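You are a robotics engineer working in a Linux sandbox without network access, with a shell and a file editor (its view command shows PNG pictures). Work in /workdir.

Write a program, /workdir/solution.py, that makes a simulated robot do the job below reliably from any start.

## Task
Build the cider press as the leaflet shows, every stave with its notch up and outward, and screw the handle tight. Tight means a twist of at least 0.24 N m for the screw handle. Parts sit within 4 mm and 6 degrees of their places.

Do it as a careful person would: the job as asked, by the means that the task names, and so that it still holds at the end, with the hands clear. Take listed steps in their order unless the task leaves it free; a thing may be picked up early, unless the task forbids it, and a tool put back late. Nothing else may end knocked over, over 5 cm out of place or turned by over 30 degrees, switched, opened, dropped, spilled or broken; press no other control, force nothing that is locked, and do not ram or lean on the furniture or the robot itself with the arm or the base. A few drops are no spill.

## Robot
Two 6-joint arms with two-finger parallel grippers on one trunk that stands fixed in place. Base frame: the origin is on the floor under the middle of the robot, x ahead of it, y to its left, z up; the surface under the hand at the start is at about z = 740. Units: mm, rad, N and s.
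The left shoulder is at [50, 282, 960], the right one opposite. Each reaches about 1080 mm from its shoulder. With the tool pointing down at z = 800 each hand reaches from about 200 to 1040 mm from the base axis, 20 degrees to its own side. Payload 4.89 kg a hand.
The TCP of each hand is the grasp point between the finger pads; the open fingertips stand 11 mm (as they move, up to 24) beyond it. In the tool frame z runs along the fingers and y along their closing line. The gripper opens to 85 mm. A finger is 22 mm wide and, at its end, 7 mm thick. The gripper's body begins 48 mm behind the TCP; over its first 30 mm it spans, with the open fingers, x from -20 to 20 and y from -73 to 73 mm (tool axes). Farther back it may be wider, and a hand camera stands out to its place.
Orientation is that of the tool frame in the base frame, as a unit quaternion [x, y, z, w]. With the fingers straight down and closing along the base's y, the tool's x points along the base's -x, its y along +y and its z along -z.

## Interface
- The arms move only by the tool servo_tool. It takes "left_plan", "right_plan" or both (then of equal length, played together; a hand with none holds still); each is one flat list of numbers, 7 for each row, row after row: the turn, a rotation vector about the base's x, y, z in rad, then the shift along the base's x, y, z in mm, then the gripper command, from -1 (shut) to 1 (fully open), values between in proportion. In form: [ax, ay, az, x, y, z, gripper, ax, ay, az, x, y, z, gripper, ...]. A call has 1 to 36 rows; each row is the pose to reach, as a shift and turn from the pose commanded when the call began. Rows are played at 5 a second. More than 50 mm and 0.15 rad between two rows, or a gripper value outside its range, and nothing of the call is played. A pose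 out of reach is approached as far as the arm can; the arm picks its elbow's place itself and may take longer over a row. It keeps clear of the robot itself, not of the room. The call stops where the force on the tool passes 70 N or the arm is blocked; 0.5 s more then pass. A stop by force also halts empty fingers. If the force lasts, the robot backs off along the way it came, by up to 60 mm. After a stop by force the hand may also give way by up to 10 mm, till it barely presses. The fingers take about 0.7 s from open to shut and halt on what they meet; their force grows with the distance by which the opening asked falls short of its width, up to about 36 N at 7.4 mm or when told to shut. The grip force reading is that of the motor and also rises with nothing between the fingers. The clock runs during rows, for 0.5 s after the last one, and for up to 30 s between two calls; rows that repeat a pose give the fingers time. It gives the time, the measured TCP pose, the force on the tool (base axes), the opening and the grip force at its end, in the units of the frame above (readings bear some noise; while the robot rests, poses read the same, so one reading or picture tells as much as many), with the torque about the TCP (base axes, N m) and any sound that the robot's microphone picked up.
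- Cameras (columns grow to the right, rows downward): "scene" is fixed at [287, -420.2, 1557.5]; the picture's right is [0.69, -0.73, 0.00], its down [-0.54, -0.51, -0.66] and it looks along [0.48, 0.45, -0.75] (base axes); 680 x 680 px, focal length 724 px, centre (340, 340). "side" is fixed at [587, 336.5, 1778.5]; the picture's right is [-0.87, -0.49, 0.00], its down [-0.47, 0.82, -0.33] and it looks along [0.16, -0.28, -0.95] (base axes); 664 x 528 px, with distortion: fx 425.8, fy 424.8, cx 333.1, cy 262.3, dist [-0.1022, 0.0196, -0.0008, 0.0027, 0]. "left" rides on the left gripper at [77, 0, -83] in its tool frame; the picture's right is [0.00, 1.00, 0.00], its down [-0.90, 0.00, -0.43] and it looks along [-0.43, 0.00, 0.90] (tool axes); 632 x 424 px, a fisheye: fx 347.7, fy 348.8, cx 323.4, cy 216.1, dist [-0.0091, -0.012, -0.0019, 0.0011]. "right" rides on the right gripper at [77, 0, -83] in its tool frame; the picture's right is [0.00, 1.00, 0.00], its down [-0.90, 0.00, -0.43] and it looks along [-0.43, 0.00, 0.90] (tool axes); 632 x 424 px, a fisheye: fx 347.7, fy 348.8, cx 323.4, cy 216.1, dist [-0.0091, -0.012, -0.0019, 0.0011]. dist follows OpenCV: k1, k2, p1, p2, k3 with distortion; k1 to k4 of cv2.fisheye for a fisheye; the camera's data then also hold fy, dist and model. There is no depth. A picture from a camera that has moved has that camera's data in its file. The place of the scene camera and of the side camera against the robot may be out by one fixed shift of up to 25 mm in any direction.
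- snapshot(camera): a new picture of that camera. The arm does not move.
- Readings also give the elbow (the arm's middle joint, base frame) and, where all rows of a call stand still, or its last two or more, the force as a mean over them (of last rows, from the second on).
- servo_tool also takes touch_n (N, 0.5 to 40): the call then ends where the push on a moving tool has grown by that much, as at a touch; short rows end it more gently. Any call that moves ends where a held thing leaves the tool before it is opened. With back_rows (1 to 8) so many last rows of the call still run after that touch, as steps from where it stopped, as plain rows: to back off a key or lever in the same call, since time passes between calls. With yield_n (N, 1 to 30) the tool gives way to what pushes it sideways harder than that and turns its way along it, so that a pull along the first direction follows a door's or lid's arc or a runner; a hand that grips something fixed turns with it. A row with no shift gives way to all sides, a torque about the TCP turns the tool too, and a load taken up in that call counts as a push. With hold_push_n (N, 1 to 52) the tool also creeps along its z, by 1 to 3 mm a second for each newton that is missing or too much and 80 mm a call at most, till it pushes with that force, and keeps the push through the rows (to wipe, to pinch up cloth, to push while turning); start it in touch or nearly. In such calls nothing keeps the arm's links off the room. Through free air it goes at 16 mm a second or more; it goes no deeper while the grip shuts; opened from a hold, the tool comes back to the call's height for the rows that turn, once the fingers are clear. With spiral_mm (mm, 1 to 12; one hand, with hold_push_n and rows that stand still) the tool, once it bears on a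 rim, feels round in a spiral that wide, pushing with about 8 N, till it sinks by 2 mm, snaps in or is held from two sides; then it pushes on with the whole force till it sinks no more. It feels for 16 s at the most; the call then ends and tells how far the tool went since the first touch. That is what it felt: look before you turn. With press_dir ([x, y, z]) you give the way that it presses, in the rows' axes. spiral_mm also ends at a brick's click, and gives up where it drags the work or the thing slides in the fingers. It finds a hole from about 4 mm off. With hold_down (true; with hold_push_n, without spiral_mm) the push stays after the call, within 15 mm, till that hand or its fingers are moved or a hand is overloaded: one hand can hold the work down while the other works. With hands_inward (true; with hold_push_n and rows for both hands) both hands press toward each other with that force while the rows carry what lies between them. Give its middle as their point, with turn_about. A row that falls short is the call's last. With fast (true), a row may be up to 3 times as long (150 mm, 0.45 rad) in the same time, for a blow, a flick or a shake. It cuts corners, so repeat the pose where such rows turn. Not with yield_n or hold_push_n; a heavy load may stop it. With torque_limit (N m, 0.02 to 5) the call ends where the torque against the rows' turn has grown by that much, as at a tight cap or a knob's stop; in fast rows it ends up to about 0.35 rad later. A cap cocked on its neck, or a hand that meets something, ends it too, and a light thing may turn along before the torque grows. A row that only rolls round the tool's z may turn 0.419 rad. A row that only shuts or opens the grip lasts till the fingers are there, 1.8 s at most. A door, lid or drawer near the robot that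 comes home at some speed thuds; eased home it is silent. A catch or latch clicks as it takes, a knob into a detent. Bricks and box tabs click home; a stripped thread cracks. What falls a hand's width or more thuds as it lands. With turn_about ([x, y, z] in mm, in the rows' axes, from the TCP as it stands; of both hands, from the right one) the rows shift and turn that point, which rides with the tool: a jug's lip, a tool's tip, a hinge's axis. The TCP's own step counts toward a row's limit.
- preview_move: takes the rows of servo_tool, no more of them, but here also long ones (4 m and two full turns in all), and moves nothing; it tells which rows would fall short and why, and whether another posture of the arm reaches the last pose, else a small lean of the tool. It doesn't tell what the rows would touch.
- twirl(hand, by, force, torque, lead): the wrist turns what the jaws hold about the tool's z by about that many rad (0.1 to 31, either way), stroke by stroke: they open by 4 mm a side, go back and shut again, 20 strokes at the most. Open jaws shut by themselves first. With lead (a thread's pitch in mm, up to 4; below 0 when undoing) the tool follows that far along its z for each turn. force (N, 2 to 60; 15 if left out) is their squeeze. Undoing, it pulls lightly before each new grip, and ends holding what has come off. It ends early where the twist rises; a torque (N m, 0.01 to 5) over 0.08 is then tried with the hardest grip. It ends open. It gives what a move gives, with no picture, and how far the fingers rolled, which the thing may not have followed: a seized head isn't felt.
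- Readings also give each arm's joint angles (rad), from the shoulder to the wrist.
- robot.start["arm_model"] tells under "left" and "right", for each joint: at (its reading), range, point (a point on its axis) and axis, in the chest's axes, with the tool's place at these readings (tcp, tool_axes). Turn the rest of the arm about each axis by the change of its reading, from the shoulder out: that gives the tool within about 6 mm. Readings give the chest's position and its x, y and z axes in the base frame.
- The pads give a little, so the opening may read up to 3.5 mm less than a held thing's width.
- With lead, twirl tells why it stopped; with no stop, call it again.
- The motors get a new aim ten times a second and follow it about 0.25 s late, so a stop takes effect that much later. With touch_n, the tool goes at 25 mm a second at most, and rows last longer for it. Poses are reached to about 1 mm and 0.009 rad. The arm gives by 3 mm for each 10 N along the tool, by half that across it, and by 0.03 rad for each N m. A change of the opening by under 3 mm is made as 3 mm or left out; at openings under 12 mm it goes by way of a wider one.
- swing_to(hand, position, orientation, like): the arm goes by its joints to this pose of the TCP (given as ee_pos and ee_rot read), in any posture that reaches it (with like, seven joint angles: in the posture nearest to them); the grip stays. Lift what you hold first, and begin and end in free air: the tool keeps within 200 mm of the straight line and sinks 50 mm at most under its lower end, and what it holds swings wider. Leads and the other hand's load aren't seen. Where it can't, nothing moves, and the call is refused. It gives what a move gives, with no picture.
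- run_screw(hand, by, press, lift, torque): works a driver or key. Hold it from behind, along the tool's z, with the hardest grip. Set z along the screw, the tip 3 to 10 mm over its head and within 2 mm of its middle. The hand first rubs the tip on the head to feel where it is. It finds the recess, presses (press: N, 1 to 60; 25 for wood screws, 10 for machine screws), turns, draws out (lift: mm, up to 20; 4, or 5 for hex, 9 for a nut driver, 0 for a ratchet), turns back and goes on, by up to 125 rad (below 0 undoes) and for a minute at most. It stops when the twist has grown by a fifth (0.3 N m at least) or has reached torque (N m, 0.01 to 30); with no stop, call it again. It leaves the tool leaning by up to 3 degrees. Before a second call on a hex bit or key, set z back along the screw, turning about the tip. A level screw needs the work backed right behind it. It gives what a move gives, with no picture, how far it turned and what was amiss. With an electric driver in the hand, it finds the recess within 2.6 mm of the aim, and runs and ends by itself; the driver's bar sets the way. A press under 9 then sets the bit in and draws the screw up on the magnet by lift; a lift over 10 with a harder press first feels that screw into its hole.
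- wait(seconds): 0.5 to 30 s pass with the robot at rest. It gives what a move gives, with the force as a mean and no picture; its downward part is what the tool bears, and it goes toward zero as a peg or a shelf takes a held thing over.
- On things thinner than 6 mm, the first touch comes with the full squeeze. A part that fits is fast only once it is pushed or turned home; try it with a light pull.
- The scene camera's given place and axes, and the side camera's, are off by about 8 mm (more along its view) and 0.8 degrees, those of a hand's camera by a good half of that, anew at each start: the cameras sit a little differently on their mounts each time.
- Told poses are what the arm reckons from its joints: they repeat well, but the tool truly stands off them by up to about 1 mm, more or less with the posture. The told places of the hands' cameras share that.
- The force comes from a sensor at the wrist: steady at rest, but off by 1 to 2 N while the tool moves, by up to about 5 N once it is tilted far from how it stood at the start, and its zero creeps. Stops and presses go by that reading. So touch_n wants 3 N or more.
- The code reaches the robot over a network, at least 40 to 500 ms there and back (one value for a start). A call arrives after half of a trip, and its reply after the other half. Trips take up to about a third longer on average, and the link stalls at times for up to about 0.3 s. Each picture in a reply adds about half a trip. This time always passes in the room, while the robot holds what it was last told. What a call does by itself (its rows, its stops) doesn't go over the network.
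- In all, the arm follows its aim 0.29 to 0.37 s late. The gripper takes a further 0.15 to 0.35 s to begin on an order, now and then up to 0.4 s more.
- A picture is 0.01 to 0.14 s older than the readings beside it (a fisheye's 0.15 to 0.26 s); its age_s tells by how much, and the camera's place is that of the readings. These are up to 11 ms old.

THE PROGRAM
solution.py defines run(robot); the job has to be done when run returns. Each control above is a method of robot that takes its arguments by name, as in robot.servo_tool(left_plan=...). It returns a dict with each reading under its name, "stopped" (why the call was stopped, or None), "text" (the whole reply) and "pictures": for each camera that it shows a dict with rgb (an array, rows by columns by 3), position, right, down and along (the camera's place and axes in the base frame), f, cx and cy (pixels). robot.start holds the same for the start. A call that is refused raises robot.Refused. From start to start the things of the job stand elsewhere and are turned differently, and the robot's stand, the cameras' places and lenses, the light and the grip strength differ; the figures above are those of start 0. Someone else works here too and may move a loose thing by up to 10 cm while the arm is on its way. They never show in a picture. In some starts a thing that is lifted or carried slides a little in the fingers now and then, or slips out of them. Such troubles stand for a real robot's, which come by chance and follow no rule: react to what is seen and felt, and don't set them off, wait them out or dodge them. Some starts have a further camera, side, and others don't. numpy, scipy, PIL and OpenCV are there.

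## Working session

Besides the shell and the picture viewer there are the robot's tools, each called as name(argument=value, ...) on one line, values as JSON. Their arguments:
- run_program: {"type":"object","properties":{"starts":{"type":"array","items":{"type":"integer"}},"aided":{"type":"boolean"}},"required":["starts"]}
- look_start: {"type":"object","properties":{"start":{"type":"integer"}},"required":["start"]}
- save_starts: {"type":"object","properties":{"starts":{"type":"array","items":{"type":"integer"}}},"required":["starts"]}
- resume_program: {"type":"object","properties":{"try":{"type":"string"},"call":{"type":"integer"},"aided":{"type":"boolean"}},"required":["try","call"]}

Start 0 reads:
time_s: 0.0
left_ee_pos: [593.1, 247.3, 1034.2]
left_ee_rot: [0.0, 1.0, 0.0, 0.0]
left_contact_force: [0.0, 0.0, 0.0]
left_wrist_torque: [0.0, 0.0, 0.0]
left_width: 85.2
left_finger_force: 0.1
left_joint angles: [0.072, 0.155, 0.0, 1.682, 1.84, 1.571, 0.072]
left_elbow: [125.0, 408.0, 1379.9]
right_ee_pos: [714.8, -357.4, 1030.2]
right_ee_rot: [0.0, 1.0, -0.002, 0.001]
right_contact_force: [0.0, 0.0, 0.0]
right_wrist_torque: [0.0, 0.0, 0.0]
right_width: 85.2
right_finger_force: 0.0
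right_joint angles: [-0.108, 0.387, 0.0, 1.393, 1.782, 1.574, -0.11]
right_elbow: [220.1, -430.0, 1354.0]
chest position: [0.2, 0.0, 959.9]
chest axes: [[1.0, -0.0002, 0.0], [0.0002, 1.0, 0.0], [0.0, 0.0, 1.0]]
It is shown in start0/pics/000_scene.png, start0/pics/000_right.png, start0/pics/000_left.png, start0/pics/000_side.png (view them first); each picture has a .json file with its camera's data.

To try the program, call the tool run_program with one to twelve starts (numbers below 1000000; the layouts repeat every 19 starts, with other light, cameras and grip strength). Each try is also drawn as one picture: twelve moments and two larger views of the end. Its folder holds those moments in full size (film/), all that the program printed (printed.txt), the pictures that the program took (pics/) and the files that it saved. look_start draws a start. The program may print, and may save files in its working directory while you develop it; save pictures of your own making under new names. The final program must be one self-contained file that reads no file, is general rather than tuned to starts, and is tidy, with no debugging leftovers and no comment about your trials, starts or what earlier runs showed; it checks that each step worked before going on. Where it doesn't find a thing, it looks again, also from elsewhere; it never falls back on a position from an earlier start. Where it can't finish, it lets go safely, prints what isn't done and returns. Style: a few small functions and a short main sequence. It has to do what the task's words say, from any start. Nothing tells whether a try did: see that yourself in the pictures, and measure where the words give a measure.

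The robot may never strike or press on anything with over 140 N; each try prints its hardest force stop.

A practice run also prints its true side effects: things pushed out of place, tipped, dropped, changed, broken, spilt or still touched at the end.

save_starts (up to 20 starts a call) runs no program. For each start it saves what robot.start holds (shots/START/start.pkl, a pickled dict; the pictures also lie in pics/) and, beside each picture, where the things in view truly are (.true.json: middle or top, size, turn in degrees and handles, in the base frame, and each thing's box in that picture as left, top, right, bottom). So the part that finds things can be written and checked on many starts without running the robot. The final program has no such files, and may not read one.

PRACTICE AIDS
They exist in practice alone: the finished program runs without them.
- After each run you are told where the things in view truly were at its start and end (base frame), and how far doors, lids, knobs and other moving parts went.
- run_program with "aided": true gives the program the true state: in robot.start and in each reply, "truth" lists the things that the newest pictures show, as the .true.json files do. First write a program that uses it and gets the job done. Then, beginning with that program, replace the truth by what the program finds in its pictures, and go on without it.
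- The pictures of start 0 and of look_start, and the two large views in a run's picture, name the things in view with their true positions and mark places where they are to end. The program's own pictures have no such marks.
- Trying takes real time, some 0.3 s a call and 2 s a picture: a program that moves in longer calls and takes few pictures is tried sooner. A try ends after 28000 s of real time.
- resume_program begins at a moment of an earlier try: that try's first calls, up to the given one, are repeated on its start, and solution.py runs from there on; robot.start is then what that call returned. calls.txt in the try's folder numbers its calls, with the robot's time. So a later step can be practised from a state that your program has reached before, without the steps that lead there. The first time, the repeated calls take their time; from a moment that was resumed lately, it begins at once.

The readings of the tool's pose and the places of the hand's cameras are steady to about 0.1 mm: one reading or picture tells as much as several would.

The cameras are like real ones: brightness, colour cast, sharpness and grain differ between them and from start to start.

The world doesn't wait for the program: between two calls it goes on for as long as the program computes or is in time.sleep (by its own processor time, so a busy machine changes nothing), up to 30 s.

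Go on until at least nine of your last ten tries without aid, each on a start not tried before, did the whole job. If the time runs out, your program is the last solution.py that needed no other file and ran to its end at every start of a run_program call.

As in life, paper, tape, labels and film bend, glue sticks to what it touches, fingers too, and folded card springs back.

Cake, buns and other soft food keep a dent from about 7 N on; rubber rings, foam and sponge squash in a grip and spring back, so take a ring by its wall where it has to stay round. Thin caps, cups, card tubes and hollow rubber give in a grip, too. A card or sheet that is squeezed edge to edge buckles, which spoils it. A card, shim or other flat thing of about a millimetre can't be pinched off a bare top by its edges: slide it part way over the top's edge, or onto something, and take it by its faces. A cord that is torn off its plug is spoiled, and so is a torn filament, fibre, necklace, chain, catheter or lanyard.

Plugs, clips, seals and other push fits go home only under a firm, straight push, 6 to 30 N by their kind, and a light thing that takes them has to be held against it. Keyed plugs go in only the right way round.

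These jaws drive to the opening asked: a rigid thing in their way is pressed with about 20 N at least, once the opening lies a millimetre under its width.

```bash
cd /workdir; ls -laR . | head -60; cat start0/pics/*.json; nproc; python3 -V
```

```text
.:
total 16
drwxr-xr-x  4 agent agent 4096 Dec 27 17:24 .
drwxr-xr-x 22 root  root  4096 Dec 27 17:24 ..
drwxr-xr-x  2 agent agent 4096 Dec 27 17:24 pics
drwxr-xr-x  3 agent agent 4096 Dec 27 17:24 start0

./pics:
total 8
drwxr-xr-x 2 agent agent 4096 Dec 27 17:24 .
drwxr-xr-x 4 agent agent 4096 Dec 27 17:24 ..

./start0:
total 12
drwxr-xr-x 3 agent agent 4096 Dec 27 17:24 .
drwxr-xr-x 4 agent agent 4096 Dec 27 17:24 ..
drwxr-xr-x 2 agent agent 4096 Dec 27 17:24 pics

./start0/pics:
total 1988
drwxr-xr-x 2 agent agent   4096 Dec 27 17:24 .
drwxr-xr-x 3 agent agent   4096 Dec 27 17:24 ..
-rw-r--r-- 1 agent agent    270 Jan  1  1970 000_left.json
-rw-r--r-- 1 agent agent 424726 Jan  1  1970 000_left.png
-rw-r--r-- 1 agent agent    271 Jan  1  1970 000_right.json
-rw-r--r-- 1 agent agent 328262 Jan  1  1970 000_right.png
-rw-r--r-- 1 agent agent    197 Jan  1  1970 000_scene.json
-rw-r--r-- 1 agent agent 683857 Jan  1  1970 000_scene.png
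-rw-r--r-- 1 agent agent    274 Jan  1  1970 000_side.json
-rw-r--r-- 1 agent agent 568645 Jan  1  1970 000_side.png
{"position": [516.5, 246.8, 1117.3], "right": [-0.0013, 1.0, -0.0012], "down": [0.9033, 0.0018, 0.429], "along": [0.429, -0.0006, -0.9033], "f": 347.7, "cx": 323.4, "cy": 216.1, "fy": 348.8, "dist": [-0.0091, -0.012, -0.0019, 0.0011], "model": "fisheye", "age_s": 0.183}{"position": [637.4, -356.5, 1113.9], "right": [-0.002, 1.0, -0.0043], "down": [0.9028, 0.0037, 0.4301], "along": [0.4301, -0.003, -0.9028], "f": 347.7, "cx": 323.4, "cy": 216.1, "fy": 348.8, "dist": [-0.0091, -0.012, -0.0019, 0.0011], "model": "fisheye", "age_s": 0.173}{"position": [287.0, -420.2, 1557.5], "right": [0.6852, -0.7283, 0.0], "down": [-0.5448, -0.5126, -0.6636], "along": [0.4834, 0.4547, -0.7481], "f": 724.5, "cx": 340.0, "cy": 340.0, "age_s": 0.082}{"position": [587.0, 336.5, 1778.5], "right": [-0.8691, -0.4947, 0.0], "down": [-0.4675, 0.8214, -0.3267], "along": [0.1616, -0.2839, -0.9451], "f": 425.8, "cx": 333.1, "cy": 262.3, "fy": 424.8, "dist": [-0.1022, 0.0196, -0.0008, 0.0027, 0], "model": "radial", "age_s": 0.1}2
Python 3.13.15
```

View /workdir/start0/pics/000_scene.png

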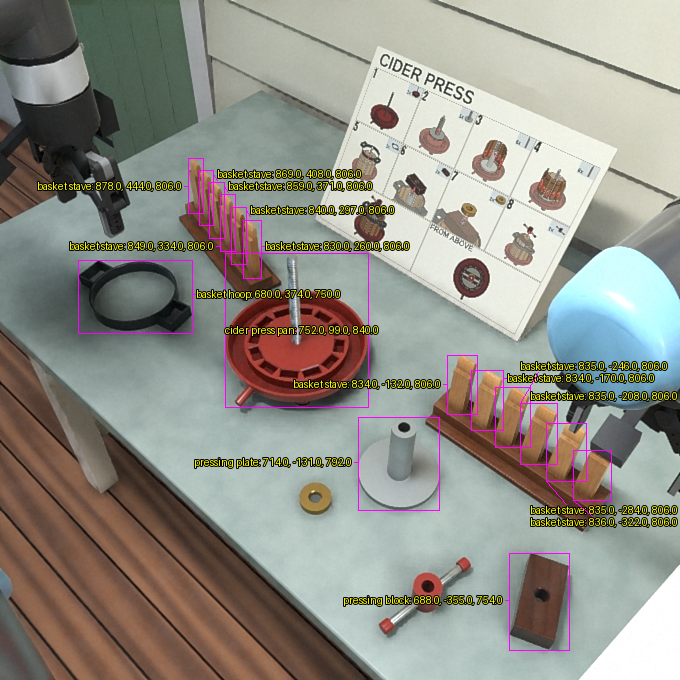

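View /workdir/start0/pics/000_right.png

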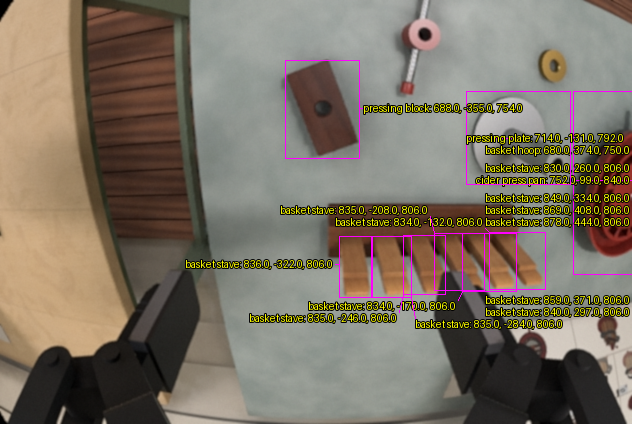

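View /workdir/start0/pics/000_left.png

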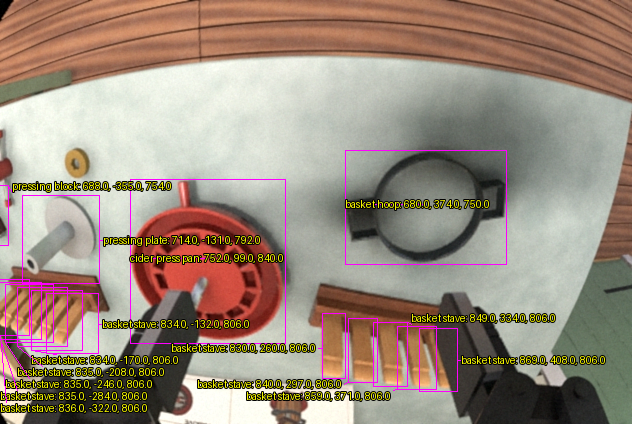

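View /workdir/start0/pics/000_side.png

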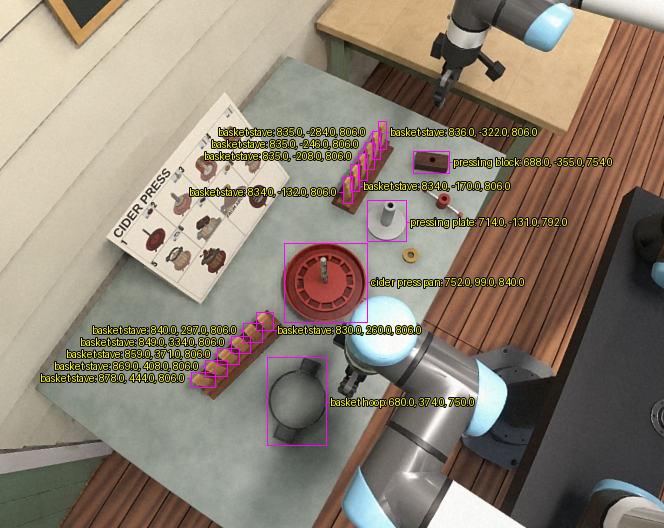

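save_starts(starts=[0,1,2,3,4,5,6,7,8,9,10,11,12,13,14,15,16,17,18])

```text
shots/0: start.pkl, pics/000_scene.true.json, pics/000_right.true.json, pics/000_left.true.json, pics/000_side.true.json
shots/1: start.pkl, pics/000_scene.true.json, pics/000_right.true.json, pics/000_left.true.json, pics/000_side.true.json
shots/2: start.pkl, pics/000_scene.true.json, pics/000_right.true.json, pics/000_left.true.json, pics/000_side.true.json
shots/3: start.pkl, pics/000_scene.true.json, pics/000_right.true.json, pics/000_left.true.json, pics/000_side.true.json
shots/4: start.pkl, pics/000_scene.true.json, pics/000_right.true.json, pics/000_left.true.json, pics/000_side.true.json
shots/5: start.pkl, pics/000_scene.true.json, pics/000_right.true.json, pics/000_left.true.json, pics/000_side.true.json
shots/6: start.pkl, pics/000_scene.true.json, pics/000_right.true.json, pics/000_left.true.json, pics/000_side.true.json
shots/7: start.pkl, pics/000_scene.true.json, pics/000_right.true.json, pics/000_left.true.json, pics/000_side.true.json
shots/8: start.pkl, pics/000_scene.true.json, pics/000_right.true.json, pics/000_left.true.json, pics/000_side.true.json
shots/9: start.pkl, pics/000_scene.true.json, pics/000_right.true.json, pics/000_left.true.json, pics/000_side.true.json
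shots/10: start.pkl, pics/000_scene.true.json, pics/000_right.true.json, pics/000_left.true.json, pics/000_side.true.json
shots/11: start.pkl, pics/000_scene.true.json, pics/000_right.true.json, pics/000_left.true.json, pics/000_side.true.json
shots/12: start.pkl, pics/000_scene.true.json, pics/000_right.true.json, pics/000_left.true.json, pics/000_side.true.json
shots/13: start.pkl, pics/000_scene.true.json, pics/000_right.true.json, pics/000_left.true.json, pics/000_side.true.json
shots/14: start.pkl, pics/000_scene.true.json, pics/000_right.true.json, pics/000_left.true.json, pics/000_side.true.json
shots/15: start.pkl, pics/000_scene.true.json, pics/000_right.true.json, pics/000_left.true.json, pics/000_side.true.json
shots/16: start.pkl, pics/000_scene.true.json, pics/000_right.true.json, pics/000_left.true.json, pics/000_side.true.json
shots/17: start.pkl, pics/000_scene.true.json, pics/000_right.true.json, pics/000_left.true.json, pics/000_side.true.json
shots/18: start.pkl, pics/000_scene.true.json, pics/000_right.true.json, pics/000_left.true.json, pics/000_side.true.json
```

```bash
cd /workdir; ls shots/0 shots/0/pics; cat shots/0/pics/000_scene.true.json; echo; python3 -c "
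import pickle
d=pickle.load(open('shots/0/start.pkl','rb'))
for k,v in d.items():
    if k=='pictures':
        for c,p in v.items(): print(c,{a:(b if a!='rgb' else b.shape) for a,b in p.items()})
    else: print(k,repr(v))
"; pip list 2>/dev/null; free -g
```

```text
shots/0:
pics
start.pkl

shots/0/pics:
000_left.json
000_left.png
000_left.true.json
000_right.json
000_right.png
000_right.true.json
000_scene.json
000_scene.png
000_scene.true.json
000_side.json
000_side.png
000_side.true.json
{"time_s": 0.0, "things": [{"name": "cider press pan", "centre": [752.0, 99.0, 840.0], "size": [202.0, 227.0, 200.0], "yaw": -85.0, "tilt": 0, "foot_top_z": [740.0, 940.0], "box": [225, 253, 368, 407]}, {"name": "basket stave", "centre": [878.0, 444.0, 806.0], "size": [13.0, 24.0, 112.0], "yaw": 165.0, "tilt": 0, "foot_top_z": [750.0, 862.0], "box": [188, 158, 203, 213]}, {"name": "basket stave", "centre": [869.0, 408.0, 806.0], "size": [13.0, 24.0, 112.0], "yaw": 165.0, "tilt": 0, "foot_top_z": [750.0, 862.0], "box": [199, 170, 213, 225]}, {"name": "basket stave", "centre": [859.0, 371.0, 806.0], "size": [13.0, 24.0, 112.0], "yaw": 165.0, "tilt": 0, "foot_top_z": [750.0, 862.0], "box": [209, 182, 224, 238]}, {"name": "basket stave", "centre": [849.0, 334.0, 806.0], "size": [13.0, 24.0, 112.0], "yaw": 165.0, "tilt": 0, "foot_top_z": [750.0, 862.0], "box": [220, 194, 235, 251]}, {"name": "basket stave", "centre": [840.0, 297.0, 806.0], "size": [13.0, 24.0, 112.0], "yaw": 165.0, "tilt": 0, "foot_top_z": [750.0, 862.0], "box": [231, 207, 246, 264]}, {"name": "basket stave", "centre": [830.0, 260.0, 806.0], "size": [13.0, 24.0, 112.0], "yaw": 165.0, "tilt": 0, "foot_top_z": [750.0, 862.0], "box": [243, 220, 261, 278]}, {"name": "basket stave", "centre": [834.0, -132.0, 806.0], "size":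 [13.0, 24.0, 112.0], "yaw": -179.0, "tilt": 0, "foot_top_z": [750.0, 862.0], "box": [447, 355, 477, 414]}, {"name": "basket stave", "centre": [834.0, -170.0, 806.0], "size": [13.0, 24.0, 112.0], "yaw": -179.0, "tilt": 0, "foot_top_z": [750.0, 862.0], "box": [471, 370, 503, 430]}, {"name": "basket stave", "centre": [835.0, -208.0, 806.0], "size": [13.0, 24.0, 112.0], "yaw": -179.0, "tilt": 0, "foot_top_z": [750.0, 862.0], "box": [495, 387, 530, 447]}, {"name": "basket stave", "centre": [835.0, -246.0, 806.0], "size": [13.0, 24.0, 112.0], "yaw": -179.0, "tilt": 0, "foot_top_z": [750.0, 862.0], "box": [520, 403, 557, 464]}, {"name": "basket stave", "centre": [835.0, -284.0, 806.0], "size": [13.0, 24.0, 112.0], "yaw": -179.0, "tilt": 0, "foot_top_z": [750.0, 862.0], "box": [546, 423, 586, 481]}, {"name": "basket stave", "centre": [836.0, -322.0, 806.0], "size": [13.0, 24.0, 112.0], "yaw": -179.0, "tilt": 0, "foot_top_z": [750.0, 862.0], "box": [573, 450, 611, 500]}, {"name": "basket hoop", "centre": [680.0, 374.0, 750.0], "size": [194.0, 134.0, 20.0], "yaw": 100.0, "tilt": 0, "foot_top_z": [740.0, 760.0], "box": [78, 260, 192, 333]}, {"name": "pressing plate", "centre": [714.0, -131.0, 792.0], "size": [103.0, 103.0, 104.0], "yaw": -87.0, "tilt": 0, "foot_top_z": [740.0, 844.0], "box": [358, 417, 439, 510]}, {"name": "pressing block", "centre": [688.0, -355.0, 754.0], "size": [90.0, 44.0, 28.0], "yaw": 21.0, "tilt": 0, "foot_top_z": [740.0, 768.0], "box": [509, 553, 569, 650]}]}
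stopped None
text 'time_s: 0.0\nleft_ee_pos: [593.1, 247.3, 1034.2]\nleft_ee_rot: [0.0, 1.0, 0.0, 0.0]\nleft_contact_force: [0.0, 0.0, 0.0]\nleft_wrist_torque: [0.0, 0.0, 0.0]\nleft_width: 85.2\nleft_finger_force: 0.1\nleft_joint angles: [0.072, 0.155, 0.0, 1.682, 1.84, 1.571, 0.072]\nleft_elbow: [125.0, 408.0, 1379.9]\nright_ee_pos: [714.8, -357.4, 1030.2]\nright_ee_rot: [0.0, 1.0, -0.002, 0.001]\nright_contact_force: [0.0, 0.0, 0.0]\nright_wrist_torque: [0.0, 0.0, 0.0]\nright_width: 85.2\nright_finger_force: 0.0\nright_joint angles: [-0.108, 0.387, 0.0, 1.393, 1.782, 1.574, -0.11]\nright_elbow: [220.1, -430.0, 1354.0]\nchest position: [0.2, 0.0, 959.9]\nchest axes: [[1.0, -0.0002, 0.0], [0.0002, 1.0, 0.0], [0.0, 0.0, 1.0]]'
time_s 0.0
left_ee_pos [593.1, 247.3, 1034.2]
left_ee_rot [0.0, 1.0, 0.0, 0.0]
left_contact_force [0.0, 0.0, 0.0]
left_wrist_torque [0.0, 0.0, 0.0]
left_width 85.2
left_finger_force 0.1
left_joint angles [0.072, 0.155, 0.0, 1.682, 1.84, 1.571, 0.072]
left_elbow [125.0, 408.0, 1379.9]
right_ee_pos [714.8, -357.4, 1030.2]
right_ee_rot [0.0, 1.0, -0.002, 0.001]
right_contact_force [0.0, 0.0, 0.0]
right_wrist_torque [0.0, 0.0, 0.0]
right_width 85.2
right_finger_force 0.0
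right_joint angles [-0.108, 0.387, 0.0, 1.393, 1.782, 1.574, -0.11]
right_elbow [220.1, -430.0, 1354.0]
chest position [0.2, 0.0, 959.9]
chest axes [[1.0, -0.0002, 0.0], [0.0002, 1.0, 0.0], [0.0, 0.0, 1.0]]
scene {'position': array([ 287. , -420.2, 1557.5]), 'right': array([ 0.6852, -0.7283,  0.    ]), 'down': array([-0.5448, -0.5126, -0.6636]), 'along': array([ 0.4834,  0.4547, -0.7481]), 'f': 724.5, 'cx': 340.0, 'cy': 340.0, 'age_s': 0.082, 'rgb': (680, 680, 3)}
right {'position': array([ 637.4, -356.5, 1113.9]), 'right': array([-0.002 ,  1.    , -0.0043]), 'down': array([0.9028, 0.0037, 0.4301]), 'along': array([ 0.4301, -0.003 , -0.9028]), 'f': 347.7, 'cx': 323.4, 'cy': 216.1, 'fy': 348.8, 'dist': array([-0.0091, -0.012 , -0.0019,  0.0011]), 'model': 'fisheye', 'age_s': 0.173, 'rgb': (424, 632, 3)}
left {'position': array([ 516.5,  246.8, 1117.3]), 'right': array([-0.0013,  1.    , -0.0012]), 'down': array([0.9033, 0.0018, 0.429 ]), 'along': array([ 4.290e-01, -6.000e-04, -9.033e-01]), 'f': 347.7, 'cx': 323.4, 'cy': 216.1, 'fy': 348.8, 'dist': array([-0.0091, -0.012 , -0.0019,  0.0011]), 'model': 'fisheye', 'age_s': 0.183, 'rgb': (424, 632, 3)}
side {'position': array([ 587. ,  336.5, 1778.5]), 'right': array([-0.8691, -0.4947,  0.    ]), 'down': array([-0.4675,  0.8214, -0.3267]), 'along': array([ 0.1616, -0.2839, -0.9451]), 'f': 425.8, 'cx': 333.1, 'cy': 262.3, 'fy': 424.8, 'dist': array([-0.1022,  0.0196, -0.0008,  0.0027,  0.    ]), 'model': 'radial', 'age_s': 0.1, 'rgb': (528, 664, 3)}
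arm_model {'left': {'at': [0.07138, 0.15586, 0.0, 1.68285, 1.83888, 1.57097, 0.07173], 'range': [[-2.96706, 2.96706], [-1.65806, 1.95477], [0.0, 0.0], [0.03491, 2.86234], [-1.15192, 4.76475], [-2.96706, 2.96706], [-3.05433, 3.05433]], 'point': [[60.0, 420.0, 0.0], [50.2, 282.3, 0.0], [50.2, 282.3, 0.0], [125.3, 408.3, 419.8], [502.4, 381.3, 316.0], [493.3, 254.6, 316.0], [593.1, 247.5, 216.0]], 'axis': [[0.0, 0.0, -1.0], [0.0714, 0.9974, 0.0], [0.0, 0.0, 0.0], [0.0714, 0.9974, 0.0], [-0.0714, -0.9974, 0.0], [0.9974, -0.0714, 0.0], [0.0, -0.0002, 1.0]], 'slides': [False, False, False, False, False, False, False], 'tcp': [593.1, 247.5, 74.0], 'tool_axes': [[-1.0, -0.0004, 0.0], [-0.0004, 1.0, 0.0002], [0.0, 0.0002, -1.0]]}, 'right': {'at': [-0.10856, 0.38694, 0.0, 1.39277, 1.78146, 1.57359, -0.10943], 'range': [[-2.96706, 2.96706], [-1.65806, 1.95477], [0.0, 0.0], [0.03491, 2.86234], [-1.15192, 4.76475], [-2.96706, 2.96706], [-3.05433, 3.05433]], 'point': [[60.0, -420.0, 0.0], [75.0, -282.8, 0.0], [75.0, -282.8, 0.0], [220.2, -430.4, 393.6], [601.4, -472.0, 312.2], [615.2, -345.7, 312.2], [714.7, -356.9, 212.4]], 'axis': [[0.0, 0.0, 1.0], [0.1084, 0.9941, 0.0], [0.0, 0.0, 0.0], [0.1084, 0.9941, 0.0], [-0.1084, -0.9941, 0.0], [-0.9941, 0.1084, -0.0016], [0.0013, -0.0029, -1.0]], 'slides': [False, False, False, False, False, False, False], 'tcp': [714.9, -357.3, 70.3], 'tool_axes': [[-1.0, -0.0009, -0.0013], [-0.0009, 1.0, -0.0029], [0.0013, -0.0029, -1.0]]}}
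               total        used        free      shared  buff/cache   available
Mem:               3           0           3           0           0           3
Swap:              0           0           0
```

```bash
cd /workdir; mkdir -p v; cat > mont.py <<'E'
import sys,cv2,numpy as np
def mont(files,out,cols,scale=1.0):
    ims=[cv2.imread(f) if isinstance(f,str) else f for f in files]
    ims=[cv2.resize(i,None,fx=scale,fy=scale,interpolation=cv2.INTER_AREA if scale<1 else cv2.INTER_CUBIC) for i in ims]
    h=max(i.shape[0] for i in ims);w=max(i.shape[1] for i in ims)
    rows=(len(ims)+cols-1)//cols
    M=np.zeros((rows*h,cols*w,3),np.uint8)
    for k,i in enumerate(ims):
        M[k//cols*h:k//cols*h+i.shape[0],k%cols*w:k%cols*w+i.shape[1]]=i
    cv2.imwrite(out,M)
if __name__=='__main__':
    mont(sys.argv[4:],sys.argv[1],int(sys.argv[2]),float(sys.argv[3]))
E
python3 mont.py v/a.png 3 0.8 shots/{1,2,3,4,5,6,7,8,9}/pics/000_scene.png
python3 mont.py v/b.png 3 0.8 shots/{10,11,12,13,14,15,16,17,18}/pics/000_scene.png
python3 -c "
import cv2
i=cv2.imread('shots/0/pics/000_scene.png')[40:345,310:620]
cv2.imwrite('v/c.png',cv2.resize(i,None,fx=4,fy=4,interpolation=cv2.INTER_CUBIC))
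"; python3 -c "import cv2,scipy,numpy;print(cv2.__version__,scipy.__version__,numpy.__version__)"; python3 -c "import matplotlib" ; python3 -c "import torch"; python3 -c "import mujoco"; which gcc
```

```text
4.12.0 1.16.1 2.3.5Traceback (most recent call last):
  File "<string>", line 1, in <module>
    import matplotlib
ModuleNotFoundError: No module named 'matplotlib'
Traceback (most recent call last):
  File "<string>", line 1, in <module>
    import torch
ModuleNotFoundError: No module named 'torch'
which: no gcc in (/usr/local/sbin:/usr/local/bin:/usr/sbin:/usr/bin:/sbin:/bin)
```

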